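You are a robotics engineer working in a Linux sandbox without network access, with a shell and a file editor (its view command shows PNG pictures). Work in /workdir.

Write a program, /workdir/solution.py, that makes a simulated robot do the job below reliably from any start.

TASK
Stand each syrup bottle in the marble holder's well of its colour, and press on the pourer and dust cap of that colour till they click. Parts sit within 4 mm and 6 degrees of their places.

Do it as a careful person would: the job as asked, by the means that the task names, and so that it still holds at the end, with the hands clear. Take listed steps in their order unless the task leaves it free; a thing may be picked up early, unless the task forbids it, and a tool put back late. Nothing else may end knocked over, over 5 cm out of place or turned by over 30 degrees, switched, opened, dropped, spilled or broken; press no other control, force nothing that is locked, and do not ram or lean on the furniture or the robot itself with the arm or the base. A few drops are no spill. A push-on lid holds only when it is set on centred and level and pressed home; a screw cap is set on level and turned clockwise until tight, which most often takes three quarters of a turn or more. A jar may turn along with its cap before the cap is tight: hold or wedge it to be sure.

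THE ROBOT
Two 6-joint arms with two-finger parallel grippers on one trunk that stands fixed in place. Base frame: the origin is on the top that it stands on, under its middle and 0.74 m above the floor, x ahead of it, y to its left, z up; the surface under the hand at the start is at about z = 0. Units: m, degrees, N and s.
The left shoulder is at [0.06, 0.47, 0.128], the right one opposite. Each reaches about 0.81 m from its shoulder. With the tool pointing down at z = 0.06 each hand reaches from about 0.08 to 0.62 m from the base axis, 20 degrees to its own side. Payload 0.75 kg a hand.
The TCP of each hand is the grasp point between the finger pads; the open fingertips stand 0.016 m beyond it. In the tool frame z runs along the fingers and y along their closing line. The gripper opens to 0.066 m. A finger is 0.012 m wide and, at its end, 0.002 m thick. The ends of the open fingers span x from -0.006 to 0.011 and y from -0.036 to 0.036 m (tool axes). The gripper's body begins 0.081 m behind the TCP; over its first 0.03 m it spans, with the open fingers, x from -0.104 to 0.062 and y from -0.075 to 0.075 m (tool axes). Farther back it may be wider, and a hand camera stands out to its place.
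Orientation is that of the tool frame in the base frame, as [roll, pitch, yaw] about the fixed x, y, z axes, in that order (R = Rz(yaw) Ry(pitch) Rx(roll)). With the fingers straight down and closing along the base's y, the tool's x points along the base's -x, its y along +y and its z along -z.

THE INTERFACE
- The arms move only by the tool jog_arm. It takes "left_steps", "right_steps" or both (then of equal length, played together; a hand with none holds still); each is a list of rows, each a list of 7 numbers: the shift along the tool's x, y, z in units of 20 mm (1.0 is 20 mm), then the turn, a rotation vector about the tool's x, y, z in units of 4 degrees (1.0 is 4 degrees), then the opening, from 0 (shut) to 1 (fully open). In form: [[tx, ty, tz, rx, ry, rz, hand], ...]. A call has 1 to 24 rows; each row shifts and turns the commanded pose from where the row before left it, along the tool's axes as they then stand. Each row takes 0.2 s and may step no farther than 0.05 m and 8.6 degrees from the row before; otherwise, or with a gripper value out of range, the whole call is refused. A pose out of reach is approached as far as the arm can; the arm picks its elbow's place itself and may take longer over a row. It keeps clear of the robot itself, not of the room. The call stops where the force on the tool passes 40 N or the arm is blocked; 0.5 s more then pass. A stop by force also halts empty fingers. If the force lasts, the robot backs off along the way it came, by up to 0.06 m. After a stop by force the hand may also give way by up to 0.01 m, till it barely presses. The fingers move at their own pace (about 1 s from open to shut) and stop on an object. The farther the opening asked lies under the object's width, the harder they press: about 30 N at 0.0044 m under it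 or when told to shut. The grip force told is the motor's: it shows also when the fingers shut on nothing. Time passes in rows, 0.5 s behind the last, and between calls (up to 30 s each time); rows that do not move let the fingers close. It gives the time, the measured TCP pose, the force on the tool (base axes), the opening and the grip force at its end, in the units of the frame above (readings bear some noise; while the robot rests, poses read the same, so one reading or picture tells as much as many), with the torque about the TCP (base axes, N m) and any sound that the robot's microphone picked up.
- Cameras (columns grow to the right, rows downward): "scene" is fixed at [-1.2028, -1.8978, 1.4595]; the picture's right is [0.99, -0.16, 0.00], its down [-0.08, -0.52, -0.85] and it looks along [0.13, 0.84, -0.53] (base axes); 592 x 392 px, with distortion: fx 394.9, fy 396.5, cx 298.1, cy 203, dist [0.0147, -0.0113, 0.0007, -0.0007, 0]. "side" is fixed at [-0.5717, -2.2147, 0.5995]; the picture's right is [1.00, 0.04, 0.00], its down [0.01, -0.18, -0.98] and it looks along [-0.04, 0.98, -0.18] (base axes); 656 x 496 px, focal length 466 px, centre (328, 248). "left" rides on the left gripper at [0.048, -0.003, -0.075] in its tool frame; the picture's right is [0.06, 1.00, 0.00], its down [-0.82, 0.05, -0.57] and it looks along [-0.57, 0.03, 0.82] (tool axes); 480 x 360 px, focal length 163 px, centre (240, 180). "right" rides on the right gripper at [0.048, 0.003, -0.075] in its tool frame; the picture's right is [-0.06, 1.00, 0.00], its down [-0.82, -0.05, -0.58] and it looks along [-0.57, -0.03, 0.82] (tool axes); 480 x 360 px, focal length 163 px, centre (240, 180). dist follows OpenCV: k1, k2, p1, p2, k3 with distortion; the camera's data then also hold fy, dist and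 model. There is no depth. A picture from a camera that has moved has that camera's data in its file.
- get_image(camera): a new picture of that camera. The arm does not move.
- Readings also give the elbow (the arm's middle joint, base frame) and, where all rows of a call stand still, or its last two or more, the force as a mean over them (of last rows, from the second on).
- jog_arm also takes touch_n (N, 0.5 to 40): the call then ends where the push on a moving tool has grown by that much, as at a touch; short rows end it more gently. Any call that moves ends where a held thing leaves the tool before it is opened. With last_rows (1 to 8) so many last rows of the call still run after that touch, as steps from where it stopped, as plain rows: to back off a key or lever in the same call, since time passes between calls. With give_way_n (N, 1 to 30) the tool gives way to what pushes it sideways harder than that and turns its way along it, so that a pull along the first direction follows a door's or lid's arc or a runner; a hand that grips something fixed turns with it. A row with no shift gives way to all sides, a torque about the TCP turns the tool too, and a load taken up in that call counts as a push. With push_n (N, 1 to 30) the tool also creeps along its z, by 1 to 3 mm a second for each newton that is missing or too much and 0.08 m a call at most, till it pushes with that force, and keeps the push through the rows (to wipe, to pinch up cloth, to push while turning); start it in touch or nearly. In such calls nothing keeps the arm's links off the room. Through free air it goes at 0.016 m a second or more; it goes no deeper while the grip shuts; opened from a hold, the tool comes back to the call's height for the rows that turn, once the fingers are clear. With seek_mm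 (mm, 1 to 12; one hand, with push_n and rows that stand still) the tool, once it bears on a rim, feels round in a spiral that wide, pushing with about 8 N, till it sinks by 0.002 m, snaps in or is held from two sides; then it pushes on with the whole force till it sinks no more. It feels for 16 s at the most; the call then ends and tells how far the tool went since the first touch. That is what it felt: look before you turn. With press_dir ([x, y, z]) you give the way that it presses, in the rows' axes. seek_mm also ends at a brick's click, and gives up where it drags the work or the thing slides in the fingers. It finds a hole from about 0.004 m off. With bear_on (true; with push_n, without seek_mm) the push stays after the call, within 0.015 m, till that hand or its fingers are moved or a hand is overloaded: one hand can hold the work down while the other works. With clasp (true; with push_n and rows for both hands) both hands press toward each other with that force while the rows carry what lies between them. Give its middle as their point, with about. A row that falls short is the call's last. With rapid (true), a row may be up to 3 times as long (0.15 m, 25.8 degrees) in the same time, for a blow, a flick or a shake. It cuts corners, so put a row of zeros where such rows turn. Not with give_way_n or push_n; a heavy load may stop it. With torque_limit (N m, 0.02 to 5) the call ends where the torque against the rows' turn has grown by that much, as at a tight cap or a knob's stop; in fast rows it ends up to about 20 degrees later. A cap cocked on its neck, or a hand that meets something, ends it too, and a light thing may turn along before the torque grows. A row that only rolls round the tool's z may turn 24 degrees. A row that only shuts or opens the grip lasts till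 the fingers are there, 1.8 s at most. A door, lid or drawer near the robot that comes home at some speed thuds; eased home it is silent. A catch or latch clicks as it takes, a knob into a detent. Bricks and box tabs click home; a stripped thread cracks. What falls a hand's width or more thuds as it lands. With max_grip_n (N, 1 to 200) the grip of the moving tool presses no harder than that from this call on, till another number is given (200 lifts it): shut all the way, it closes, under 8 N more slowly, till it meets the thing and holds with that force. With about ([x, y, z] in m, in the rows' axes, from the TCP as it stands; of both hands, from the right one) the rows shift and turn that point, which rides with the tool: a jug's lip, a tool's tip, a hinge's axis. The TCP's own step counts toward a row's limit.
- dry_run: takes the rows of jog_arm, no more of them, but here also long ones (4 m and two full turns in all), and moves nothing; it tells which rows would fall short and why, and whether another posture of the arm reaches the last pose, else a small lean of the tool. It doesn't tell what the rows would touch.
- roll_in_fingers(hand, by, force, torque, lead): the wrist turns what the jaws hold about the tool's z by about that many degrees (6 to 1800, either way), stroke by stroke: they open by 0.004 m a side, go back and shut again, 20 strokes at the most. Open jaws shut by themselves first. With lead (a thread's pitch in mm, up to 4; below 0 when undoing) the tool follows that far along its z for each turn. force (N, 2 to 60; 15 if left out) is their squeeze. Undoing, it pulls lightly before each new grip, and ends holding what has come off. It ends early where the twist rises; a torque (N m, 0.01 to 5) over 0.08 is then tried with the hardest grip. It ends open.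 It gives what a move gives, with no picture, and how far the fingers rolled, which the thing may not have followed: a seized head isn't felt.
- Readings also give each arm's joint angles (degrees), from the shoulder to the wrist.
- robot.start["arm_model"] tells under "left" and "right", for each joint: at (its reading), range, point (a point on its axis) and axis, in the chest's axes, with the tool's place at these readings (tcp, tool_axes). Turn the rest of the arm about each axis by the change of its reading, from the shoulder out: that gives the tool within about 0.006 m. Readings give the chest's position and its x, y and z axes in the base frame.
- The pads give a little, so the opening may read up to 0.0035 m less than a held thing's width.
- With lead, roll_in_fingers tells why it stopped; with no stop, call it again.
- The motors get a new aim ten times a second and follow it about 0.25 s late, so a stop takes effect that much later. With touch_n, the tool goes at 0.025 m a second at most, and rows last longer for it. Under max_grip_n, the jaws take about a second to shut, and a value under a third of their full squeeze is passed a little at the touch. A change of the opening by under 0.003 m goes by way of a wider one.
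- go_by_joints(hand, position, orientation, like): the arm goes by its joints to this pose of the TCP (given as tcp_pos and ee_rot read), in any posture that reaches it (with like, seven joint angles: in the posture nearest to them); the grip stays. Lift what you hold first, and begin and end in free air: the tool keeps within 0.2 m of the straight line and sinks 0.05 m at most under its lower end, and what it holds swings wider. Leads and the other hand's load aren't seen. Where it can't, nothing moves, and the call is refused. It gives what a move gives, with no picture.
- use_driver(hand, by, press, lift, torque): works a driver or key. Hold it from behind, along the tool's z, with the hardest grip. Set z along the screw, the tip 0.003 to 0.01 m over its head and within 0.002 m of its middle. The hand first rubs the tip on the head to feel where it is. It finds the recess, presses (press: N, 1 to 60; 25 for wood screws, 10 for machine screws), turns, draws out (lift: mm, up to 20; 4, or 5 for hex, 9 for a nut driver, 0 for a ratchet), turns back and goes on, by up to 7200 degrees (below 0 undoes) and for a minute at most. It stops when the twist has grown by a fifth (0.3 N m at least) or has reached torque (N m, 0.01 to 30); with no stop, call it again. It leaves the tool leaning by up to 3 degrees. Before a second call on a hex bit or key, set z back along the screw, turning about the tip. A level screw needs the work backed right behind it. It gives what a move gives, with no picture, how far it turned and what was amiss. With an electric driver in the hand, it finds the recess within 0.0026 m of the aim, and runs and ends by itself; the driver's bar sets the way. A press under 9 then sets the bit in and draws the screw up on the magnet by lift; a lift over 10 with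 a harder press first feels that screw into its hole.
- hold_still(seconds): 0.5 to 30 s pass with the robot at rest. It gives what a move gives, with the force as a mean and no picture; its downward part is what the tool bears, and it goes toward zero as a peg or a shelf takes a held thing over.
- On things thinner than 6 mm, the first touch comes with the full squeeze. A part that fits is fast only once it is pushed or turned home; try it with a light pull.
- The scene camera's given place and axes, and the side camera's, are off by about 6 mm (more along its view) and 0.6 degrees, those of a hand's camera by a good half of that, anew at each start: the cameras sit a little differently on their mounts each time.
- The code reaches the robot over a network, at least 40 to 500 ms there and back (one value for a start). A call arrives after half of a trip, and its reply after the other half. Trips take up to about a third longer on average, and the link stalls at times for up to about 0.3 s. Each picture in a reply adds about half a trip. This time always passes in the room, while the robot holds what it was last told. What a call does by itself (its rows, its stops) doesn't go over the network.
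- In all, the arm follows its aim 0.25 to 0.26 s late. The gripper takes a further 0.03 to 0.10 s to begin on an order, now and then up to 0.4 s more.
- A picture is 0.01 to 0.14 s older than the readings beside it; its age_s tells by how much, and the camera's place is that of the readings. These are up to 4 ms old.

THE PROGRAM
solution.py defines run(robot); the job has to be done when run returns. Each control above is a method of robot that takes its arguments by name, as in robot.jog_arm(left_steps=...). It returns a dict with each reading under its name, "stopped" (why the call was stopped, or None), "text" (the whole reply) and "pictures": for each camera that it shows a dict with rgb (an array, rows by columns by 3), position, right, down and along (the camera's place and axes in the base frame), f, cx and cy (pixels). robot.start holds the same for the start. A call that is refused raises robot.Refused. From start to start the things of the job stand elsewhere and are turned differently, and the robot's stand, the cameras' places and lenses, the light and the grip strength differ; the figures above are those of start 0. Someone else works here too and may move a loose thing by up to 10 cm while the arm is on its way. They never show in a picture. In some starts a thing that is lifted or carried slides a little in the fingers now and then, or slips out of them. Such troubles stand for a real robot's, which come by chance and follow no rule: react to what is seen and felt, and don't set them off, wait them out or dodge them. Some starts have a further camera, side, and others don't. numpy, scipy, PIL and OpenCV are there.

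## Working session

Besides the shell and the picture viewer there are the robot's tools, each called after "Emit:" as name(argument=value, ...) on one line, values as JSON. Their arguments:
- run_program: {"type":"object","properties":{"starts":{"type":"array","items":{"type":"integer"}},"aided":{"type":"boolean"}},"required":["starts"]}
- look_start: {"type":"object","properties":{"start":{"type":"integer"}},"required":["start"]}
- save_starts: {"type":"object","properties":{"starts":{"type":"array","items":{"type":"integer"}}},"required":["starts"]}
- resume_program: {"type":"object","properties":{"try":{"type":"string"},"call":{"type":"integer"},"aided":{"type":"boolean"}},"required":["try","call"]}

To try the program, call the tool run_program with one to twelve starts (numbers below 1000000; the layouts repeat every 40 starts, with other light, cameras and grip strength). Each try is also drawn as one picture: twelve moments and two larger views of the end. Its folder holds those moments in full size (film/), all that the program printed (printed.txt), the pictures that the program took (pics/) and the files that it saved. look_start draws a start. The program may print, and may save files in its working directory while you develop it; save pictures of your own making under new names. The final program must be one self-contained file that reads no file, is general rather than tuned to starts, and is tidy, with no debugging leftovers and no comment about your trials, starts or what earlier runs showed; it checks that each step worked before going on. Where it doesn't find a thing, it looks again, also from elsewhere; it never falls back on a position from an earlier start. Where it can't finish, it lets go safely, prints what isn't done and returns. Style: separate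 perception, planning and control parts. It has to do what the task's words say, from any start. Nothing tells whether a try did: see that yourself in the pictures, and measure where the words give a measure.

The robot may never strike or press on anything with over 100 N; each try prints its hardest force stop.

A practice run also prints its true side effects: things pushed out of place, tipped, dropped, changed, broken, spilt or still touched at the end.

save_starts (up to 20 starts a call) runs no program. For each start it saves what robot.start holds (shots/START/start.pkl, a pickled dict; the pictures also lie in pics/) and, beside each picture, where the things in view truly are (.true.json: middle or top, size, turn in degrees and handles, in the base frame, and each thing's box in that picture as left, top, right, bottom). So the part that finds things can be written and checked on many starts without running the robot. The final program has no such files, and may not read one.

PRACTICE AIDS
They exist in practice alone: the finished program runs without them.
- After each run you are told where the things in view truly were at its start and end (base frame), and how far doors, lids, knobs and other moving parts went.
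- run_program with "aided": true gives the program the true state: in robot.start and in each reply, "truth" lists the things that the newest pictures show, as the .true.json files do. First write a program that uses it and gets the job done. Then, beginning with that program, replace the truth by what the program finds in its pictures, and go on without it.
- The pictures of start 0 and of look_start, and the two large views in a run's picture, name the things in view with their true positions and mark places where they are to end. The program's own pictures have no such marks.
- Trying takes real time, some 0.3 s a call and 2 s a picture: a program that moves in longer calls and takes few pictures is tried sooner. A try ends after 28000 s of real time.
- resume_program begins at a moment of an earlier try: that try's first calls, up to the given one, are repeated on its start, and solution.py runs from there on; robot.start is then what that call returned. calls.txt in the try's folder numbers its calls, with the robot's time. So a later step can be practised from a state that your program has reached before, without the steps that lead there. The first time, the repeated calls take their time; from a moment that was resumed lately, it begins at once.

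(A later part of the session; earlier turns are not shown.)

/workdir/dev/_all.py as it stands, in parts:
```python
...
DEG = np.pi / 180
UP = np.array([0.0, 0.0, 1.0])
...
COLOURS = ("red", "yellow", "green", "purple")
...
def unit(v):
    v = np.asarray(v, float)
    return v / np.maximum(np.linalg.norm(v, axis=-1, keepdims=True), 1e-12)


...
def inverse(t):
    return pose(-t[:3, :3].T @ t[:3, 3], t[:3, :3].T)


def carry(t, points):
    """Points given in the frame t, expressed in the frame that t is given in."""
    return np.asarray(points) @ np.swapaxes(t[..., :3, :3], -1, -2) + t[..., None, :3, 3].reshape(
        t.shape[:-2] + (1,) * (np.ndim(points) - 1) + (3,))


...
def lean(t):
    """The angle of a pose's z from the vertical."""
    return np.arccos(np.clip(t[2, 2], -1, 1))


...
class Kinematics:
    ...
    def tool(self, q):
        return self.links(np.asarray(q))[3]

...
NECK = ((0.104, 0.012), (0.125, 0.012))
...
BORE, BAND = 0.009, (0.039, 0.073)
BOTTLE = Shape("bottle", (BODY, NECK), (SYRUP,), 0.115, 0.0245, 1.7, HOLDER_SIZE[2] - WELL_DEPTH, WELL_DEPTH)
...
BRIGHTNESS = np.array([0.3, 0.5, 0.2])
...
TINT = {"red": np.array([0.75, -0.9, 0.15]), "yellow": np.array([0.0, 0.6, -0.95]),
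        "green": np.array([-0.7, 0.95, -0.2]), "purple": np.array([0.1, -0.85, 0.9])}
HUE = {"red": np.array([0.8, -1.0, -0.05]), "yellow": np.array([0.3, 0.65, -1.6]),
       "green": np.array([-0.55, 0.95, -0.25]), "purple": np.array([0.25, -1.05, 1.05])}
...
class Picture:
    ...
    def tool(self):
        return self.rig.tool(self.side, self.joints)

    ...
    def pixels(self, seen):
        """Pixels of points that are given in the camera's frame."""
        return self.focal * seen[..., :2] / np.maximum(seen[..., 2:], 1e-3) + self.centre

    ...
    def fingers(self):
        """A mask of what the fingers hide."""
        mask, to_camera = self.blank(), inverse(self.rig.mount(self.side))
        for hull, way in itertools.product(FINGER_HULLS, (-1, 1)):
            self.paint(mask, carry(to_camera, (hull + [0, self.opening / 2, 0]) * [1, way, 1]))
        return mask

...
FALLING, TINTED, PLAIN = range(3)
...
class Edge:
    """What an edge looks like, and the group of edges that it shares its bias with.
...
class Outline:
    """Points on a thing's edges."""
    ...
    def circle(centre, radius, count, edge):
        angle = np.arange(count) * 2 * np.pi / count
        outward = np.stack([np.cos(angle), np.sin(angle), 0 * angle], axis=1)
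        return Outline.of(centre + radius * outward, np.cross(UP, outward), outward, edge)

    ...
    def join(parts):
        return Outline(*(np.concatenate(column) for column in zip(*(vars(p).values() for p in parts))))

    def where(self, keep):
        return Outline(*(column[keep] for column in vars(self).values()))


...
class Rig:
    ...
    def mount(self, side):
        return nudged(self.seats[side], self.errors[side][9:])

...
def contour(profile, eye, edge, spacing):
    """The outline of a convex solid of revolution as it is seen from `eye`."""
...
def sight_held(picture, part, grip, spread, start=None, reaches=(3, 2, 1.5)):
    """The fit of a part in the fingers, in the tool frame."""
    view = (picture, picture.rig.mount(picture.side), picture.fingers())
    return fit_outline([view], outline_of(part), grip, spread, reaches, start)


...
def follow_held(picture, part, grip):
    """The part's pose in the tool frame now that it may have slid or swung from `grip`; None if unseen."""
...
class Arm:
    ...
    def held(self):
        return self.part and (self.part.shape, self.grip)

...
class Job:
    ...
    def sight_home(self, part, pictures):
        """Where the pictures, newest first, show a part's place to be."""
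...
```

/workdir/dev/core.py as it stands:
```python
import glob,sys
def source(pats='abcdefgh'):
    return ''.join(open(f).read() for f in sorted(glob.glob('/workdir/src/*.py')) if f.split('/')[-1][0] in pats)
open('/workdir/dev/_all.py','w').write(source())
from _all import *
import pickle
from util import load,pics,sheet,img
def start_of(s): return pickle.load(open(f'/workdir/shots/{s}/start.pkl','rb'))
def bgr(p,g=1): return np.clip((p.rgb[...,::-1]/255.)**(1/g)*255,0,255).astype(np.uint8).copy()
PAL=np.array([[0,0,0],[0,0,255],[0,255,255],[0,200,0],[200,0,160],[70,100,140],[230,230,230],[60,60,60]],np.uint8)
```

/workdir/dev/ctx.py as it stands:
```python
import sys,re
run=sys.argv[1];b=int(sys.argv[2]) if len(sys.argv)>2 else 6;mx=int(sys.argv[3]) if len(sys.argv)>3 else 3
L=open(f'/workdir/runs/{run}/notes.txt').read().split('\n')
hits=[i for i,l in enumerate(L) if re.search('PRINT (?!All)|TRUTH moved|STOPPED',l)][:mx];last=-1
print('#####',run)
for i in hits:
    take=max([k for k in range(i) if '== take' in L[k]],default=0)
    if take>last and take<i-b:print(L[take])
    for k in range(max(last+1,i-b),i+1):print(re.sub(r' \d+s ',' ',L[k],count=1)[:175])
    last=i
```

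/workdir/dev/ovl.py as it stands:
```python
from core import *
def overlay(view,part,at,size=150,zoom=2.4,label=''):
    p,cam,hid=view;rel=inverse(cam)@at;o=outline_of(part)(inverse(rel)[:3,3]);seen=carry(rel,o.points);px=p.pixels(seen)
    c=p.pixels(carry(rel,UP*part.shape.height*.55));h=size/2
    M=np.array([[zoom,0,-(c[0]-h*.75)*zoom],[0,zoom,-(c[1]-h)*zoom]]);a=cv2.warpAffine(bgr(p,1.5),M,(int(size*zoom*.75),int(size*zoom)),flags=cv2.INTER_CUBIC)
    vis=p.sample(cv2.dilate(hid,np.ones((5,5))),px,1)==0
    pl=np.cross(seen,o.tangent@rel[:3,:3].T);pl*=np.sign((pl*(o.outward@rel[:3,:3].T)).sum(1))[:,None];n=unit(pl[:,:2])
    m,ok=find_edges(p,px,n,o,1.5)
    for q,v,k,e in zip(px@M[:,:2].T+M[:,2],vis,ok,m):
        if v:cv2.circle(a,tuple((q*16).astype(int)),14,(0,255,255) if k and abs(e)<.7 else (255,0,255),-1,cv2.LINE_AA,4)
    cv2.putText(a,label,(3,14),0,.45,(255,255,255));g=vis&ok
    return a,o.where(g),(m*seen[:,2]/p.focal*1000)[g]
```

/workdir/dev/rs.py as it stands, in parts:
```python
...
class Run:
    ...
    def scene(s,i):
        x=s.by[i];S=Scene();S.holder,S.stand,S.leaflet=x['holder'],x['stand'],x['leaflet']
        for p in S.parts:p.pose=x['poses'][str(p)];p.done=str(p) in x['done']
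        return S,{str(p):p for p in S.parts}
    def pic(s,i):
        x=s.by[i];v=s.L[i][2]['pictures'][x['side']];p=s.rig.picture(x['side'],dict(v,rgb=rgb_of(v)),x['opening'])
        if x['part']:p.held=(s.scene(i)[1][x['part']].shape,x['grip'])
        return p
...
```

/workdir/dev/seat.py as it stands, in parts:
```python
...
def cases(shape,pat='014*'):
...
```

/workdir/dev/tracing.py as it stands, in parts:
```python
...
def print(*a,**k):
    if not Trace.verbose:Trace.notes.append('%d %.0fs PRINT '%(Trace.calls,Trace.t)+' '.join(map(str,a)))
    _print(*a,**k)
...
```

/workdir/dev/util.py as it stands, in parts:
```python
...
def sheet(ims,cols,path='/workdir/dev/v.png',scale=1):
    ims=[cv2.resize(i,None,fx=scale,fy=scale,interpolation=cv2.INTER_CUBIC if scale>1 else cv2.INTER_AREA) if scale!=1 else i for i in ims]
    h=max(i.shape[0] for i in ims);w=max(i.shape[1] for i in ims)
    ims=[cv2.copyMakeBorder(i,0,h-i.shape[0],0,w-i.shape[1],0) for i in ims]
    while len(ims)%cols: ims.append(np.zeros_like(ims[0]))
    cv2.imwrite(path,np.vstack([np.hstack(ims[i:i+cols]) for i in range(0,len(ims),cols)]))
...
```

Emit:
run_program(starts=[7,13,20,28,29,31,3,10], aided=true)

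```text
start 7: the program ran to its end; ended at 812 s after 478 calls; force stops 0; side effects: none; picture: runs/015_start7/film.png
truly, at the start (base frame, m): marble bottle holder middle [0.267, 0.052, 0.021], turned -79.0 degrees; blood orange syrup bottle middle [0.424, 0.218, 0.063], turned 33.0 degrees; lemon syrup bottle middle [0.222, 0.34, 0.063], turned -9.0 degrees; mint syrup bottle middle [0.297, 0.416, 0.063], turned -145.0 degrees; blackcurrant syrup bottle middle [0.409, 0.386, 0.063], turned 22.0 degrees; red pourer middle [0.424, 0.014, 0.031], turned 112.0 degrees; red dust cap middle [0.319, -0.318, 0.04], turned -160.0 degrees; yellow pourer middle [0.411, -0.097, 0.031], turned -102.0 degrees; yellow dust cap middle [0.32, -0.367, 0.04], turned 148.0 degrees; green pourer middle [0.153, -0.061, 0.031], turned -139.0 degrees; green dust cap middle [0.374, -0.211, 0.04], turned -128.0 degrees; purple pourer middle [0.448, -0.294, 0.013], turned -90.0 degrees; purple dust cap middle [0.275, -0.312, 0.04], turned 108.0 degrees; pourer stand middle [0.326, -0.278, 0.013], turned -88.0 degrees; syrup leaflet middle [0.6, 0.042, 0.133], turned -94.0 degrees
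truly, at the end (base frame, m): marble bottle holder middle [0.267, 0.052, 0.021], turned -79.0 degrees; blood orange syrup bottle middle [0.257, 0.165, 0.077], turned 11.0 degrees; lemon syrup bottle middle [0.271, 0.091, 0.077], turned -24.0 degrees; mint syrup bottle middle [0.283, 0.018, 0.077], turned 155.0 degrees; blackcurrant syrup bottle middle [0.299, -0.057, 0.077], turned -35.0 degrees; red pourer middle [0.257, 0.165, 0.154], turned 100.0 degrees; red dust cap middle [0.257, 0.165, 0.177], turned 151.0 degrees; yellow pourer middle [0.271, 0.091, 0.154], turned -103.0 degrees; yellow dust cap middle [0.271, 0.091, 0.177], turned 158.0 degrees; green pourer middle [0.283, 0.018, 0.154], turned -128.0 degrees; green dust cap middle [0.283, 0.018, 0.177], turned -90.0 degrees; purple pourer middle [0.299, -0.057, 0.154], turned 29.0 degrees; purple dust cap middle [0.299, -0.057, 0.177], turned 155.0 degrees; pourer stand middle [0.326, -0.278, 0.013], turned -88.0 degrees
All parts are in their places.
calls 478 t 812 cpu 45

start 13: the program ran to its end; ended at 1650 s after 854 calls; force stops 0; side effects: none; picture: runs/015_start13/film.png
truly, at the start (base frame, m): marble bottle holder middle [0.202, -0.001, 0.021], turned 80.0 degrees; blood orange syrup bottle middle [0.183, 0.245, 0.063], turned 70.0 degrees; lemon syrup bottle middle [0.38, 0.312, 0.063], turned -54.0 degrees; mint syrup bottle middle [0.149, 0.331, 0.063], turned 51.0 degrees; blackcurrant syrup bottle middle [0.266, 0.248, 0.063], turned 95.0 degrees; red pourer middle [0.367, -0.298, 0.013], turned 93.0 degrees; red dust cap middle [0.214, -0.31, 0.04], turned -83.0 degrees; yellow dust cap middle [0.271, -0.254, 0.04], turned 27.0 degrees; green pourer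 middle [0.483, -0.376, 0.031], turned 66.0 degrees; green dust cap middle [0.233, -0.369, 0.04], turned 5.0 degrees; purple pourer middle [0.195, -0.495, 0.031], turned 36.0 degrees; purple dust cap middle [0.255, -0.325, 0.04], turned -26.0 degrees; syrup leaflet middle [0.492, -0.066, 0.133], turned -84.0 degrees; pourer stand middle [0.245, -0.305, 0.013], turned -87.0 degrees
truly, at the end (base frame, m): marble bottle holder middle [0.202, -0.001, 0.021], turned 80.0 degrees; blood orange syrup bottle middle [0.17, -0.113, 0.077], turned 34.0 degrees; lemon syrup bottle middle [0.184, -0.037, 0.077], turned -103.0 degrees; mint syrup bottle middle [0.199, 0.038, 0.077], turned 60.0 degrees; blackcurrant syrup bottle middle [0.212, 0.114, 0.077], turned 84.0 degrees; red pourer middle [0.17, -0.113, 0.154], turned -175.0 degrees; red dust cap middle [0.17, -0.113, 0.177], turned -23.0 degrees; yellow pourer middle [0.184, -0.037, 0.154], turned 32.0 degrees; yellow dust cap middle [0.184, -0.037, 0.177], turned 61.0 degrees; green pourer middle [0.199, 0.038, 0.154], turned 103.0 degrees; green dust cap middle [0.199, 0.038, 0.177], turned -22.0 degrees; purple pourer middle [0.212, 0.114, 0.154], turned 133.0 degrees; purple dust cap middle [0.212, 0.114, 0.177], turned -36.0 degrees; pourer stand middle [0.245, -0.305, 0.013], turned -87.0 degrees
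The green bottle did not go in; lining it up again.
The green bottle did not go in; lining it up again.
The green bottle did not go in; lining it up again.
The green bottle did not go in; lining it up again.
The green bottle did not go in; lining it up again.
The green bottle did not go in; lining it up again.
Trying another way: the green bottle does not go in.
The green bottle did not go in; lining it up again.
The green bottle did not go in; lining it up again.
The green bottle did not go in; lining it up again.
The green bottle did not go in; lining it up again.
The green bottle did not go in; lining it up again.
The green bottle did not go in; lining it up again.
Trying another way: the green bottle does not go in.
Trying another way: the right arm does not come to its place.
Trying another way: the right arm fell short.
Trying another way: the right arm does not come to its place.
Trying another way: the right arm fell short.
Trying another way: the right arm does not come to its place.
Trying another way: the right arm fell short.
Trying another way: the right arm does not come to its place.
Trying another way: the right arm fell short.
All parts are in their places.
calls 854 t 1650 cpu 92

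start 20: the program ran to its end; ended at 1007 s after 535 calls; force stops 0; side effects: none; picture: runs/015_start20/film.png
truly, at the start (base frame, m): marble bottle holder middle [0.269, 0.052, 0.021], turned -50.0 degrees; blood orange syrup bottle middle [0.471, 0.233, 0.063], turned 112.0 degrees; lemon syrup bottle middle [0.114, 0.26, 0.063], turned -127.0 degrees; mint syrup bottle middle [0.369, 0.349, 0.063], turned -4.0 degrees; blackcurrant syrup bottle middle [0.227, 0.412, 0.063], turned 42.0 degrees; red pourer middle [0.277, -0.069, 0.013], turned -175.0 degrees; red dust cap middle [0.288, -0.294, 0.04], turned 90.0 degrees; yellow pourer middle [0.209, -0.162, 0.031], turned -150.0 degrees; yellow dust cap middle [0.308, -0.225, 0.04], turned -179.0 degrees; green pourer middle [0.254, -0.43, 0.031], turned -34.0 degrees; green dust cap middle [0.271, -0.251, 0.04], turned -57.0 degrees; purple pourer middle [0.448, -0.206, 0.031], turned -178.0 degrees; purple dust cap middle [0.276, -0.334, 0.04], turned -53.0 degrees; pourer stand middle [0.318, -0.265, 0.013], turned -90.0 degrees; syrup leaflet middle [0.586, -0.066, 0.133], turned -92.0 degrees
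truly, at the end (base frame, m): marble bottle holder middle [0.269, 0.052, 0.021], turned -50.0 degrees; blood orange syrup bottle middle [0.206, 0.148, 0.077], turned 79.0 degrees; lemon syrup bottle middle [0.254, 0.088, 0.077], turned -116.0 degrees; mint syrup bottle middle [0.301, 0.029, 0.077], turned -53.0 degrees; blackcurrant syrup bottle middle [0.348, -0.03, 0.077], turned -78.0 degrees; red pourer middle [0.206, 0.148, 0.154], turned -132.0 degrees; red dust cap middle [0.206, 0.148, 0.177], turned 176.0 degrees; yellow pourer middle [0.254, 0.088, 0.154], turned -138.0 degrees; yellow dust cap middle [0.254, 0.088, 0.177], turned -177.0 degrees; green pourer middle [0.301, 0.029, 0.154], turned -96.0 degrees; green dust cap middle [0.301, 0.029, 0.177], turned -82.0 degrees; purple pourer middle [0.348, -0.03, 0.154], turned -155.0 degrees; purple dust cap middle [0.348, -0.03, 0.177], turned -41.0 degrees; pourer stand middle [0.318, -0.265, 0.013], turned -90.0 degrees
Trying another way: the red pourer is not as it was last seen.
All parts are in their places.
calls 535 t 1007 cpu 58

start 28: the program ran to its end; ended at 3190 s after 1571 calls; force stops 0; side effects: none; picture: runs/015_start28/film.png
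truly, at the start (base frame, m): marble bottle holder middle [0.093, 0.217, 0.021], turned 32.0 degrees; blood orange syrup bottle middle [0.263, 0.446, 0.063], turned -89.0 degrees; lemon syrup bottle middle [-0.046, 0.378, 0.063], turned -15.0 degrees; mint syrup bottle middle [0.329, 0.558, 0.063], turned -127.0 degrees; blackcurrant syrup bottle middle [0.355, 0.471, 0.063], turned -143.0 degrees; red pourer middle [0.242, -0.342, 0.031], turned -144.0 degrees; yellow pourer middle [0.444, -0.093, 0.031], turned -150.0 degrees; green pourer middle [0.327, -0.035, 0.013], turned 90.0 degrees; purple pourer middle [0.083, 0.048, 0.031], turned -171.0 degrees; syrup leaflet middle [0.51, 0.178, 0.133], turned -87.0 degrees
truly, at the end (base frame, m): marble bottle holder middle [0.094, 0.217, 0.021], turned 32.0 degrees; blood orange syrup bottle middle [-0.008, 0.165, 0.077], turned 176.0 degrees; lemon syrup bottle middle [0.057, 0.206, 0.077], turned 33.0 degrees; mint syrup bottle middle [0.12, 0.248, 0.077], turned -166.0 degrees; blackcurrant syrup bottle middle [0.185, 0.288, 0.077], turned 110.0 degrees; yellow pourer middle [0.057, 0.206, 0.154], turned -65.0 degrees; yellow dust cap middle [0.057, 0.206, 0.177], turned -82.0 degrees; green pourer middle [0.12, 0.248, 0.154], turned -1.0 degrees; green dust cap middle [0.12, 0.248, 0.177], turned 175.0 degrees; purple pourer middle [0.185, 0.288, 0.154], turned -171.0 degrees; purple dust cap middle [0.185, 0.288, 0.177], turned 57.0 degrees; syrup leaflet middle [0.51, 0.178, 0.133], turned -87.0 degrees
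purple bottle did not go in; lining it up again.
The purple bottle did not go in; lining it up again.
The purple bottle did not go in; lining it up again.
Trying another way: the purple bottle does not go in.
The purple bottle did not go in; lining it up again.
The purple bottle did not go in; lining it up again.
The purple bottle did not go in; lining it up again.
The purple bottle did not go in; lining it up again.
The purple bottle did not go in; lining it up again.
The purple bottle did not go in; lining it up again.
Trying another way: the purple bottle does not go in.
The purple bottle did not go in; lining it up again.
The purple bottle did not go in; lining it up again.
The purple bottle did not go in; lining it up again.
The purple bottle did not go in; lining it up again.
The purple bottle did not go in; lining it up again.
The purple bottle did not go in; lining it up again.
Trying another way: the purple bottle does not go in.
The purple bottle did not go in; lining it up again.
The purple bottle did not go in; lining it up again.
The purple bottle did not go in; lining it up again.
The purple bottle did not go in; lining it up again.
The purple bottle did not go in; lining it up again.
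The purple bottle did not go in; lining it up again.
Trying another way: the purple bottle does not go in.
The green bottle did not go in; lining it up again.
The green bottle did not go in; lining it up again.
The green bottle did not go in; lining it up again.
The green bottle did not go in; lining it up again.
The green bottle did not go in; lining it up again.
The green bottle did not go in; lining it up again.
Trying another way: the green bottle does not go in.
The green bottle did not go in; lining it up again.
The green bottle did not go in; lining it up again.
The green bottle did not go in; lining it up again.
The green bottle did not go in; lining it up again.
The green bottle did not go in; lining it up again.
The green bottle did not go in; lining it up again.
Trying another way: the green bottle does not go in.
Trying another way: the fingers do not get down to the green dust cap.
Trying another way: the fingers do not get down to the purple dust cap.
Trying another way: the fingers do not get down to the purple dust cap.
Trying another way: the fingers do not get down to the red dust cap.
The red dust cap did not go in; lining it up again.
The red dust cap did not go in; lining it up again.
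All parts are in their places.
calls 1571 t 3190 cpu 106

start 29: the program ran to its end; ended at 969 s after 470 calls; force stops 0; side effects: none; picture: runs/015_start29/film.png
truly, at the start (base frame, m): marble bottle holder middle [0.289, 0.0, 0.021], turned -89.0 degrees; blood orange syrup bottle middle [0.428, 0.234, 0.063], turned -179.0 degrees; lemon syrup bottle middle [0.145, 0.051, 0.063], turned -10.0 degrees; mint syrup bottle middle [0.326, 0.418, 0.063], turned 93.0 degrees; blackcurrant syrup bottle middle [0.269, 0.332, 0.063], turned -114.0 degrees; red pourer middle [0.172, -0.392, 0.031], turned -127.0 degrees; red dust cap middle [0.366, -0.249, 0.04], turned -178.0 degrees; yellow pourer middle [0.365, -0.496, 0.013], turned -7.0 degrees; yellow dust cap middle [0.332, -0.214, 0.04], turned 84.0 degrees; green pourer middle [0.241, -0.216, 0.031], turned -120.0 degrees; green dust cap middle [0.4, -0.348, 0.04], turned -66.0 degrees; purple pourer middle [0.387, -0.142, 0.031], turned 104.0 degrees; purple dust cap middle [0.308, -0.374, 0.04], turned -26.0 degrees; pourer stand middle [0.353, -0.304, 0.013], turned -96.0 degrees; syrup leaflet middle [0.601, 0.023, 0.133], turned -87.0 degrees
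truly, at the end (base frame, m): marble bottle holder middle [0.289, 0.0, 0.021], turned -89.0 degrees; blood orange syrup bottle middle [0.299, 0.113, 0.077], turned 157.0 degrees; lemon syrup bottle middle [0.3, 0.038, 0.077], turned 13.0 degrees; mint syrup bottle middle [0.301, -0.04, 0.077], turned 47.0 degrees; blackcurrant syrup bottle middle [0.303, -0.114, 0.077], turned 163.0 degrees; red pourer middle [0.299, 0.113, 0.154], turned 65.0 degrees; red dust cap middle [0.299, 0.113, 0.177], turned -106.0 degrees; yellow pourer middle [0.3, 0.038, 0.154], turned 102.0 degrees; yellow dust cap middle [0.3, 0.038, 0.177], turned 130.0 degrees; green pourer middle [0.301, -0.04, 0.154], turned -85.0 degrees; green dust cap middle [0.301, -0.04, 0.177], turned -30.0 degrees; purple pourer middle [0.303, -0.114, 0.154], turned 152.0 degrees; purple dust cap middle [0.303, -0.114, 0.177], turned -3.0 degrees; pourer stand middle [0.353, -0.304, 0.013], turned -96.0 degrees
Trying another way: the yellow pourer is not as it was last seen.
All parts are in their places.
calls 470 t 969 cpu 52

start 31: the program ran to its end; ended at 899 s after 497 calls; force stops 0; side effects: none; picture: runs/015_start31/film.png
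truly, at the start (base frame, m): marble bottle holder middle [0.242, -0.039, 0.021], turned 178.0 degrees; blood orange syrup bottle middle [0.264, 0.206, 0.063], turned -155.0 degrees; lemon syrup bottle middle [0.378, 0.137, 0.063], turned -97.0 degrees; mint syrup bottle middle [0.354, 0.294, 0.063], turned -177.0 degrees; blackcurrant syrup bottle middle [0.122, 0.313, 0.063], turned -173.0 degrees; red pourer middle [0.201, -0.17, 0.031], turned 147.0 degrees; red dust cap middle [0.309, -0.314, 0.04], turned 90.0 degrees; yellow pourer middle [0.151, -0.174, 0.031], turned 12.0 degrees; yellow dust cap middle [0.339, -0.204, 0.04], turned -15.0 degrees; green pourer middle [0.364, -0.133, 0.013], turned -168.0 degrees; green dust cap middle [0.345, -0.242, 0.04], turned 21.0 degrees; purple pourer middle [0.471, -0.328, 0.031], turned -49.0 degrees; purple dust cap middle [0.304, -0.36, 0.04], turned -150.0 degrees; pourer stand middle [0.339, -0.285, 0.013], turned -90.0 degrees; syrup leaflet middle [0.596, -0.049, 0.133], turned -86.0 degrees
truly, at the end (base frame, m): marble bottle holder middle [0.242, -0.039, 0.021], turned 178.0 degrees; blood orange syrup bottle middle [0.356, -0.054, 0.077], turned 180.0 degrees; lemon syrup bottle middle [0.279, -0.053, 0.077], turned -108.0 degrees; mint syrup bottle middle [0.203, -0.049, 0.077], turned 136.0 degrees; blackcurrant syrup bottle middle [0.129, -0.048, 0.077], turned 92.0 degrees; red pourer middle [0.356, -0.054, 0.154], turned 171.0 degrees; yellow pourer middle [0.279, -0.053, 0.154], turned 40.0 degrees; yellow dust cap middle [0.279, -0.053, 0.177], turned 17.0 degrees; green pourer middle [0.203, -0.049, 0.154], turned 174.0 degrees; purple pourer middle [0.129, -0.048, 0.154], turned 22.0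 degrees; pourer stand middle [0.339, -0.285, 0.013], turned -90.0 degrees
All parts are in their places.
calls 497 t 899 cpu 53

start 3: the program ran to its end; ended at 1062 s after 551 calls; force stops 0; side effects: none; picture: runs/015_start3/film.png
truly, at the start (base frame, m): marble bottle holder middle [0.289, 0.063, 0.021], turned -91.0 degrees; blood orange syrup bottle middle [0.273, 0.464, 0.063], turned -33.0 degrees; lemon syrup bottle middle [0.132, 0.156, 0.063], turned 116.0 degrees; mint syrup bottle middle [0.487, 0.33, 0.063], turned 144.0 degrees; blackcurrant syrup bottle middle [0.24, 0.333, 0.063], turned -9.0 degrees; red pourer middle [0.361, -0.483, 0.031], turned -69.0 degrees; red dust cap middle [0.289, -0.301, 0.04], turned 90.0 degrees; yellow pourer middle [0.133, -0.205, 0.031], turned -130.0 degrees; yellow dust cap middle [0.327, -0.264, 0.04], turned 22.0 degrees; green pourer middle [0.411, 0.026, 0.031], turned 173.0 degrees; green dust cap middle [0.294, -0.177, 0.04], turned 120.0 degrees; purple pourer middle [0.499, -0.383, 0.031], turned 107.0 degrees; purple dust cap middle [0.289, -0.359, 0.04], turned 90.0 degrees; pourer stand middle [0.319, -0.272, 0.013], turned -90.0 degrees; syrup leaflet middle [0.578, -0.085, 0.133], turned -92.0 degrees
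truly, at the end (base frame, m): marble bottle holder middle [0.289, 0.063, 0.021], turned -91.0 degrees; blood orange syrup bottle middle [0.301, 0.178, 0.077], turned -83.0 degrees; lemon syrup bottle middle [0.301, 0.102, 0.077], turned 122.0 degrees; mint syrup bottle middle [0.298, 0.025, 0.077], turned 95.0 degrees; blackcurrant syrup bottle middle [0.298, -0.049, 0.077], turned -81.0 degrees; red pourer middle [0.301, 0.178, 0.154], turned 53.0 degrees; red dust cap middle [0.301, 0.178, 0.177], turned 174.0 degrees; yellow pourer middle [0.301, 0.102, 0.154], turned -105.0 degrees; yellow dust cap middle [0.301, 0.102, 0.177], turned -50.0 degrees; green pourer middle [0.298, 0.025, 0.154], turned 149.0 degrees; green dust cap middle [0.298, 0.025, 0.177], turned 130.0 degrees; purple pourer middle [0.298, -0.049, 0.154], turned 146.0 degrees; purple dust cap middle [0.298, -0.049, 0.177], turned 115.0 degrees; pourer stand middle [0.319, -0.272, 0.013], turned -90.0 degrees
All parts are in their places.
calls 551 t 1061 cpu 52

start 10: the program ran to its end; ended at 1112 s after 553 calls; force stops 0; side effects: none; picture: runs/015_start10/film.png
truly, at the start (base frame, m): marble bottle holder middle [0.298, 0.15, 0.021], turned -90.0 degrees; blood orange syrup bottle middle [0.407, 0.211, 0.063], turned 141.0 degrees; lemon syrup bottle middle [0.142, 0.14, 0.063], turned -81.0 degrees; mint syrup bottle middle [0.429, 0.48, 0.063], turned 167.0 degrees; blackcurrant syrup bottle middle [0.161, 0.574, 0.063], turned -164.0 degrees; red pourer middle [0.425, 0.079, 0.031], turned -103.0 degrees; red dust cap middle [0.339, -0.272, 0.04], turned 85.0 degrees; yellow pourer middle [0.413, -0.02, 0.031], turned 45.0 degrees; yellow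 dust cap middle [0.288, -0.084, 0.04], turned -176.0 degrees; green pourer middle [0.163, -0.307, 0.031], turned 76.0 degrees; green dust cap middle [0.264, -0.143, 0.04], turned 98.0 degrees; purple pourer middle [0.182, -0.046, 0.031], turned -134.0 degrees; purple dust cap middle [0.305, -0.205, 0.04], turned -65.0 degrees; pourer stand middle [0.297, -0.167, 0.013], turned -82.0 degrees; syrup leaflet middle [0.609, 0.111, 0.133], turned -83.0 degrees
truly, at the end (base frame, m): marble bottle holder middle [0.298, 0.15, 0.021], turned -90.0 degrees; blood orange syrup bottle middle [0.308, 0.265, 0.077], turned 143.0 degrees; lemon syrup bottle middle [0.31, 0.19, 0.077], turned -57.0 degrees; mint syrup bottle middle [0.309, 0.111, 0.077], turned 107.0 degrees; blackcurrant syrup bottle middle [0.308, 0.036, 0.077], turned -177.0 degrees; red pourer middle [0.308, 0.265, 0.154], turned -91.0 degrees; red dust cap middle [0.308, 0.265, 0.177], turned 159.0 degrees; yellow pourer middle [0.31, 0.19, 0.154], turned 45.0 degrees; yellow dust cap middle [0.31, 0.19, 0.177], turned -174.0 degrees; green pourer middle [0.309, 0.111, 0.154], turned 3.0 degrees; green dust cap middle [0.309, 0.111, 0.177], turned 108.0 degrees; purple pourer middle [0.308, 0.036, 0.154], turned -147.0 degrees; purple dust cap middle [0.308, 0.036, 0.177], turned -65.0 degrees; pourer stand middle [0.297, -0.167, 0.013], turned -82.0 degrees
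Trying another way: the fingers did not shut on the red dust cap as they should.
Trying another way: the red dust cap is not as it was last seen.
All parts are in their places.
calls 553 t 1112 cpu 52
```

```bash
cd /workdir && python dev/ctx.py 015_start13 16 1; grep "over\|lowered\|bear\|carried\|== take" runs/015_start13/notes.txt | sed -n 22,50p | cut -c1-120; python dev/ctx.py 015_start28 14 1; head -4 runs/015_start28/notes.txt | cut -c1-260
```

```text
##### 015_start13
102 220s == take green bottle left at (149,331,121) slope 0 cost 1 
105  recognise green bottle e(-1,-1,-3) lean 0
107  settled in 2 (0.3,-0.5,0.3)
108  recognise green bottle e(-1,-1,-4) lean 0
108  measure green bottle 2 q0.86/150 d(-0.3,0.3,0.9) e(-1,-0,-3)
117  lowered in 9 (-0.0,0.1,-0.7) 
119  gripped hold(3.4,0.0,8.1) ax(-0.1,-0.3) -> hold(2.1,0.2,8.0) ax(0.7,0.2) w 23.8 e(-1,-2,-2)
121  held hold(2.2,0.2,7.5) ax(1.8,0.2) q0.81/54 w 23.8 e(-1,-2,-2) lean 3 T1
124 carried final (199,39,136) slope 2 q (-71,21,79,-3,83,-0)
125  held hold(2.3,0.1,7.1) ax(2.9,-0.2) q0.96/54 w 23.7 e(2,-3,-2) lean 1 T2
125  holder 1 q0.93/114 d(0.2,0.7,-0.1) (-0.4,-0.3,-0.1)
126  settled in 1 (0.3,0.2,-0.6)
127  held hold(2.4,0.1,6.9) ax(2.7,-0.3) q0.94/54 w 23.7 e(1,-2,-2) lean 0 T2
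127  holder 2 q0.95/220 d(0.3,0.8,-0.8) (-0.2,-0.3,-0.1)
127  over TRUE(-1,5,41) tilt 2
131  lowered in 4 (1.2,-2.2,26.3) TRUE(-1,3,27) tilt 3
132  bear 6.0 (0.9,-2.5,26.3) TRUE(-1,3,26) tilt 3
132 PRINT The green bottle did not go in; lining it up again.
164 332s  bear 6.0 (1.1,-0.7,26.9) TRUE(-1,7,27) tilt 3
169 341s  over TRUE(-1,3,41) tilt 3
172 346s  lowered in 3 (2.0,-0.1,27.2) TRUE(1,2,26) tilt 3
173 347s  bear 6.0 (2.0,-0.1,27.2) TRUE(1,2,26) tilt 3
180 362s  over TRUE(0,5,40) tilt 3
183 368s  lowered in 3 (0.7,-1.2,26.9) TRUE(1,4,27) tilt 3
184 369s  bear 6.0 (0.6,-1.0,26.9) TRUE(1,4,27) tilt 3
190 379s  over TRUE(-4,4,40) tilt 2
193 384s  lowered in 3 (1.5,-1.9,27.0) TRUE(-2,3,26) tilt 4
194 385s  bear 6.0 (1.5,-1.9,26.9) TRUE(-2,3,26) tilt 4
197 392s carried final (197,39,135) slope 1 q (-71,20,80,-3,81,35)
201 399s  over TRUE(1,5,40) tilt 3
204 404s  lowered in 3 (0.5,-0.6,27.3) TRUE(1,4,27) tilt 4
205 405s  bear 6.0 (0.2,-0.6,27.2) TRUE(1,4,27) tilt 4
211 417s  over TRUE(1,5,39) tilt 3
214 422s  lowered in 3 (0.8,-0.2,27.8) TRUE(2,4,27) tilt 4
215 424s  bear 6.0 (0.8,-0.3,27.7) TRUE(2,4,27) tilt 4
219 430s  over TRUE(2,6,39) tilt 3
222 435s  lowered in 3 (1.0,0.3,28.0) TRUE(3,6,27) tilt 3
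223 436s  bear 6.0 (1.1,-0.0,27.9) TRUE(3,6,27) tilt 3
227 442s  over TRUE(0,3,39) tilt 3
230 448s  lowered in 3 (0.9,-0.3,27.3) TRUE(2,3,27) tilt 3
231 449s  bear 6.0 (0.9,-0.3,27.3) TRUE(2,2,26) tilt 4
235 455s  over TRUE(2,4,40) tilt 3
238 460s  lowered in 3 (1.3,0.6,27.9) TRUE(4,5,27) tilt 4
239 462s  bear 6.0 (1.3,0.6,27.9) TRUE(4,5,27) tilt 3
243 468s  over TRUE(-1,6,40) tilt 3
246 473s  lowered in 3 (0.5,-0.0,27.2) TRUE(-1,6,27) tilt 4
247 474s  bear 6.0 (0.4,0.2,27.2) TRUE(-1,6,27) tilt 4
##### 015_start28
62 139s == take green bottle left at (342,552,123) slope 10 cost 0 
77  gripped hold(2.8,-0.0,8.1) ax(-10.3,0.0) -> hold(1.9,-0.4,8.1) ax(-9.9,1.1) w 23.8 e(6,-4,-4)
79  held hold(1.9,-0.5,8.1) ax(-8.7,1.5) q0.92/64 w 23.8 e(7,-5,-4) lean 2 T1
82 carried final (128,243,137) slope 9 q (-75,-27,134,3,67,-3)
83  held hold(1.8,-0.1,8.2) ax(-9.0,-0.4) q0.73/64 w 23.8 e(3,-3,-1) lean 2 T2
83  holder 1 q0.93/240 d(0.6,-0.1,-0.8) (-0.5,0.0,-0.0)
85  settled in 2 (-0.0,-0.4,0.3)
86  held hold(1.7,-0.2,8.0) ax(-8.1,-0.3) q0.81/64 w 23.8 e(2,-5,-1) lean 1 T1
86  holder 2 q0.93/491 d(0.3,-0.2,-0.7) (-0.5,0.1,-0.1)
87  settled in 1 (0.1,0.6,0.3)
88  held hold(1.6,-0.3,8.1) ax(-7.7,-0.1) q0.81/64 w 23.8 e(2,-5,-0) lean 1 T2
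88  holder 2 q0.93/488 d(0.4,-0.2,-0.4) (-0.5,0.1,-0.1)
88  over TRUE(-0,5,40) tilt 2
94  lowered in 6 (1.9,-2.2,26.8) TRUE(2,4,27) tilt 4
95  bear 6.0 (1.5,-1.8,26.6) TRUE(1,4,27) tilt 4
95 PRINT The green bottle did not go in; lining it up again.
34 62s holder from 5 of 14 (6.6,-2.8,0.0)
49 106s holder from 6 of 6 (6.9,-2.8,0.0)
62 139s holder from 6 of 6 (7.3,-2.8,0.0)
62 139s bearings 19 off (7.3,-2.8,0.0) rb:e(3,-4,-2) rp:e(-10,-3,-3) rd:e(-8,-0,0) yb:e(2,1,-1) yp:e(-5,-5,-3) yd:e(-6,-1,-0) gb:e(5,-4,-2) gp:e(-4,-4,-2)L gd:e(-7,-1,0) pb:e(3,-5,-3) pp:e(-4,0,-2) pd:e(-7,0,-1)
```

```bash
cd /workdir/dev && python - <<'E'
from rs import *
from ovl import overlay
from seat import cases
ims=[]
for name,idx in(('015_start13',(119,127,None)),('015_start28',(88,))):
    R=Run(name)
    for x in R.S:
        if x['i'] in idx or x['i']-1 in idx and 0:
            pass
    ii=[x['i'] for x in R.S if x['by']=='watch']
    for want in idx:
        if want is None:continue
        i=min(ii,key=lambda k:abs(k-want));x=R.by[i];S,P=R.scene(i);part=P[x['part']];p=R.pic(i);g=follow_held(p,part,x['grip'])
        a,_,_=overlay((p,R.rig.mount(p.side),p.fingers()),part,g,size=130,zoom=4,label=f'{name[4:]} {i}');ims.append(a)
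sheet(ims,3)
E
```

```text
(no output)
```

View /workdir/dev/v.png

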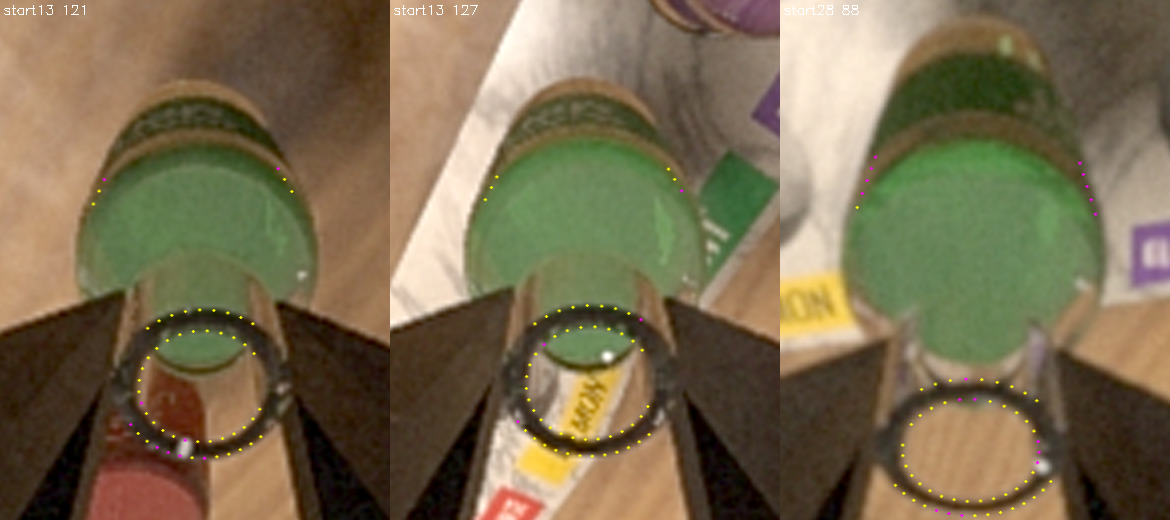

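```bash
cd /workdir/dev && python - <<'E'
from rs import *
from seat import cases
import pickle
D=[]
for pat in('014*','015*'):
    for R,i,S,part,pics,centre,true in cases(BOTTLE,pat):D.append((R.name,i,part.colour,pics[0],np.arccos(-pics[0].tool[2,2])/DEG))
print(np.sort([round(d[4]) for d in D]))
ims=[]
for c in COLOURS:
    for want in(0,10,18,27):
        n,i,_,p,s=min([d for d in D if d[2]==c],key=lambda d:abs(d[4]-want))
        cam=inverse(p.rig.mount(p.side))@p.held[1];u,v=p.pixels(carry(cam,UP*.06)).astype(int)
        a=bgr(p,1.3)[max(v-45,0):max(v-45,0)+100,u-55:u+55];a=cv2.resize(a,None,fx=2.6,fy=2.6,interpolation=cv2.INTER_CUBIC);cv2.putText(a,'%.0f'%s,(3,14),0,.5,(255,255,255));ims.append(a)
sheet(ims,4)
E
```

```text
[ 0  2  2  2  3  3  8  8  9  9  9  9  9  9  9  9  9  9  9  9  9  9  9  9  9  9  9 10 10 10 10 10 10 10 10 10 10 10 10 10 10 10 10 10 10 10 10 10 10 10 10 10 10
 10 10 10 10 10 10 10 11 11 11 11 11 11 11 11 12 12 17 17 18 18 18 19 19 26 26 26 27 27 27 34 42]
```

View /workdir/dev/v.png

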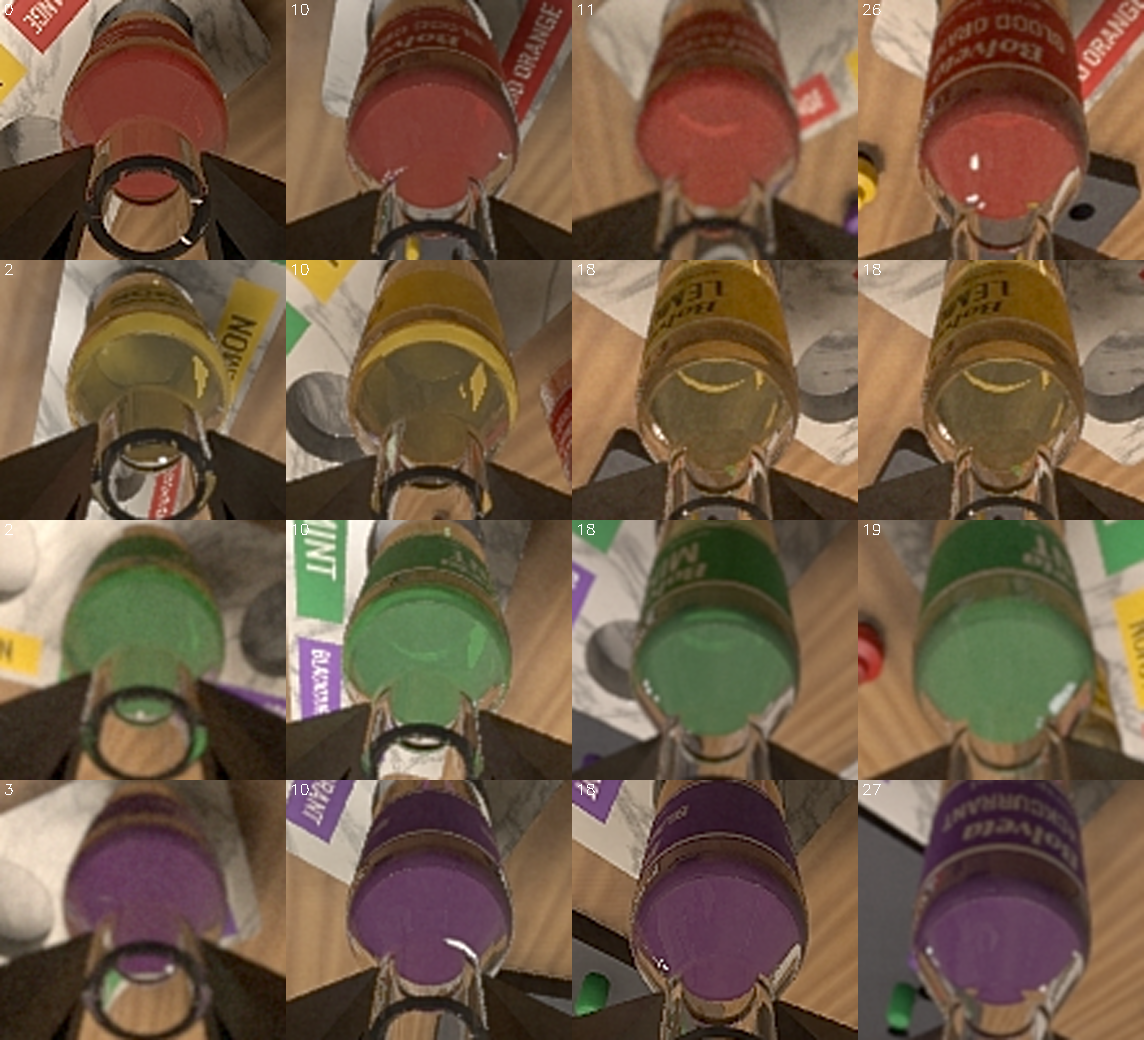

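```bash
cd /workdir/dev && cat > seatb.py <<'E'
import sys,_all
from rs import *
import _all
from seat import cases
thr=float(sys.argv[1]);mode=sys.argv[2]
def bottle_outline(colour, eye):
    low, high = BAND
    label = contour(((low, BOTTLE.radius), (high, BOTTLE.radius)), eye, Edge(TINT[colour], 3), 0.002)
    parts = [label.where(abs(label.tangent[:, 2]) > 0.9)]
    for height, way in ((low, -1), (high, 1)):
        rim = Outline.circle(UP * height, BOTTLE.radius, 64, Edge(TINT[colour], 4) if 't' not in mode else Edge(HUE[colour],4,TINTED))
        parts.append(rim.where((rim.outward * unit(eye - rim.points)).sum(axis=1) > thr))
        parts[-1].outward[:] = way * UP
    if unit(eye - UP * BOTTLE.height)[2] > 0.4:
        parts += [Outline.circle(UP * BOTTLE.height, NECK[-1][1], 40, Edge(-BRIGHTNESS, 5)),
                  Outline.circle(UP * BOTTLE.height, BORE, 30, Edge(BRIGHTNESS, 6))]
    return Outline.join(parts)
_all.bottle_outline=bottle_outline
class J:
    def learn_holder(s,p):pass
E=[]
for pat in('014*','015*'):
  for R,i,S,part,pics,centre,true in cases(BOTTLE,pat):
    j=J();j.scene=S;goal=Job.sight_home(j,part,pics);p=pics[0]
    e=centre-goal[:3,3]-true;t=p.tool;a=unit(t[:3,0]*[1,1,0]);b=unit(t[:3,1]*[1,1,0])
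    q=sight_held(p,part,p.held[1],[1e-5]*6,reaches=(1.5,))
    E.append([np.arccos(-t[2,2])/DEG,COLOURS.index(part.colour),e@a*1000,e@b*1000,e[2]*1000,lean(t@p.held[1])/DEG-R.true(i,part)[1],q.quality])
E=np.array(E);print(thr,mode)
for nm,k in [('<5',E[:,0]<5),('10',(E[:,0]>5)&(E[:,0]<14)),('>14',E[:,0]>14)]+[(c,E[:,1]==i) for i,c in enumerate(COLOURS)]:print(' ',nm,k.sum(),E[k,2:].mean(0),E[k,2:].std(0),abs(E[k,2]).max().round(1))
E
export OMP_NUM_THREADS=1; (python seatb.py 0.35 f > /tmp/a.txt;python seatb.py 0.08 t >> /tmp/a.txt) & python seatb.py 0.08 f; wait; cat /tmp/a.txt
```

```text
0.08 f
  <5 6 [0.48 0.03 1.   0.32 0.76] [0.58 0.74 0.46 0.55 0.03] 1.1
  10 64 [ 0.87 -0.39  0.71  0.03  0.78] [0.89 0.64 0.4  0.64 0.08] 3.1
  >14 15 [ 1.32 -0.31  0.2  -0.37  0.7 ] [0.76 1.02 0.73 0.65 0.06] 2.5
  red 20 [ 1.18 -0.35  0.73  0.06  0.76] [0.66 0.68 0.34 0.43 0.07] 2.5
  yellow 20 [ 1.   -0.27  0.83  0.13  0.83] [0.69 0.66 0.37 0.54 0.07] 2.5
  green 23 [ 0.88 -0.39  0.66  0.11  0.74] [1.06 0.68 0.44 0.58 0.06] 3.1
  purple 22 [ 0.66 -0.38  0.37 -0.35  0.72] [0.9  0.88 0.74 0.87 0.07] 2.2
0.35 f
  <5 6 [-2.59  0.43  0.46 -0.98  0.91] [1.53 0.64 0.71 1.42 0.02] 4.8
  10 64 [-0.09 -0.24  0.56  0.2   0.82] [1.07 0.87 0.49 0.78 0.07] 4.2
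  >14 15 [ 1.15 -0.07  0.2  -0.28  0.78] [1.08 1.03 0.74 0.68 0.08] 2.2
  red 20 [ 0.31 -0.18  0.58  0.24  0.85] [0.89 0.66 0.43 0.75 0.07] 1.8
  yellow 20 [-0.09 -0.21  0.56 -0.05  0.87] [0.94 0.7  0.44 0.45 0.08] 2.9
  green 23 [-0.42 -0.13  0.47 -0.01  0.79] [1.72 0.77 0.58 0.86 0.06] 4.2
  purple 22 [ 0.05 -0.15  0.37 -0.05  0.79] [1.63 1.3  0.76 1.25 0.06] 4.8
0.08 t
  <5 6 [-0.77  0.49  0.99  0.44  0.8 ] [2.49 1.03 0.7  0.74 0.09] 6.2
  10 64 [ 1.04 -0.37  0.81  0.06  0.8 ] [0.88 0.64 0.41 0.63 0.07] 3.1
  >14 15 [ 1.33 -0.3   0.29 -0.21  0.77] [0.64 1.02 0.53 0.53 0.05] 2.6
  red 20 [ 1.28 -0.34  0.71  0.08  0.83] [0.63 0.67 0.34 0.4  0.06] 2.7
  yellow 20 [ 1.04 -0.26  0.84  0.15  0.82] [0.71 0.67 0.39 0.56 0.07] 2.6
  green 23 [ 0.63 -0.26  0.74  0.13  0.76] [1.79 0.84 0.52 0.64 0.04] 6.2
  purple 22 [ 0.96 -0.33  0.64 -0.19  0.77] [0.89 0.9  0.67 0.81 0.06] 2.4
```

```bash
cd /workdir/dev && sed -i 's/BOTTLE.radius/RAD/g; s/^thr=float(sys.argv\[1\]);mode=sys.argv\[2\]/thr=float(sys.argv[1]);mode=sys.argv[2];RAD=float(sys.argv[3]);BAND=eval(sys.argv[4])/; s/^for nm,k in \(.*\)+\[(c,E.*enumerate(COLOURS)\]:/for nm,k in \1:/' seatb.py; export OMP_NUM_THREADS=1; (python seatb.py 0.08 f 0.0246 "(.039,.073)" > /tmp/a.txt;python seatb.py 0.08 f 0.0243 "(.040,.074)" >> /tmp/a.txt) & python seatb.py 0.08 f 0.0243 "(.039,.073)"; python seatb.py 0.08 f 0.0243 "(.038,.073)"; wait; cat /tmp/a.txt
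```

```text
0.08 f
  <5 6 [0.16 0.05 0.87 0.17 0.77] [0.57 0.74 0.45 0.49 0.05] 0.8
  10 64 [ 0.51 -0.4   0.58  0.02  0.77] [0.85 0.63 0.4  0.61 0.08] 3.5
  >14 15 [ 1.01 -0.34  0.14 -0.29  0.69] [0.71 1.06 0.66 0.61 0.07] 2.0
0.08 f
  <5 6 [0.1  0.1  0.89 0.12 0.77] [0.59 0.78 0.45 0.48 0.05] 0.8
  10 64 [ 0.44 -0.37  0.6   0.02  0.77] [0.83 0.64 0.4  0.6  0.08] 3.5
  >14 15 [ 0.81 -0.28  0.12 -0.21  0.68] [0.75 1.01 0.74 0.67 0.08] 1.9
0.08 f
  <5 6 [-0.18  0.06  0.75  0.05  0.78] [0.56 0.75 0.43 0.48 0.05] 1.0
  10 64 [ 0.2  -0.37  0.47  0.08  0.77] [0.8  0.64 0.41 0.5  0.08] 3.7
  >14 15 [ 0.59 -0.35  0.03 -0.22  0.7 ] [0.7  1.02 0.67 0.61 0.08] 1.5
0.08 f
  <5 6 [0.3  0.03 0.94 0.24 0.77] [0.55 0.73 0.44 0.52 0.04] 0.9
  10 64 [ 0.77 -0.41  0.67  0.05  0.77] [0.88 0.63 0.4  0.65 0.08] 3.5
  >14 15 [ 1.47 -0.39  0.24 -0.24  0.68] [0.68 1.03 0.72 0.65 0.07] 2.5
```

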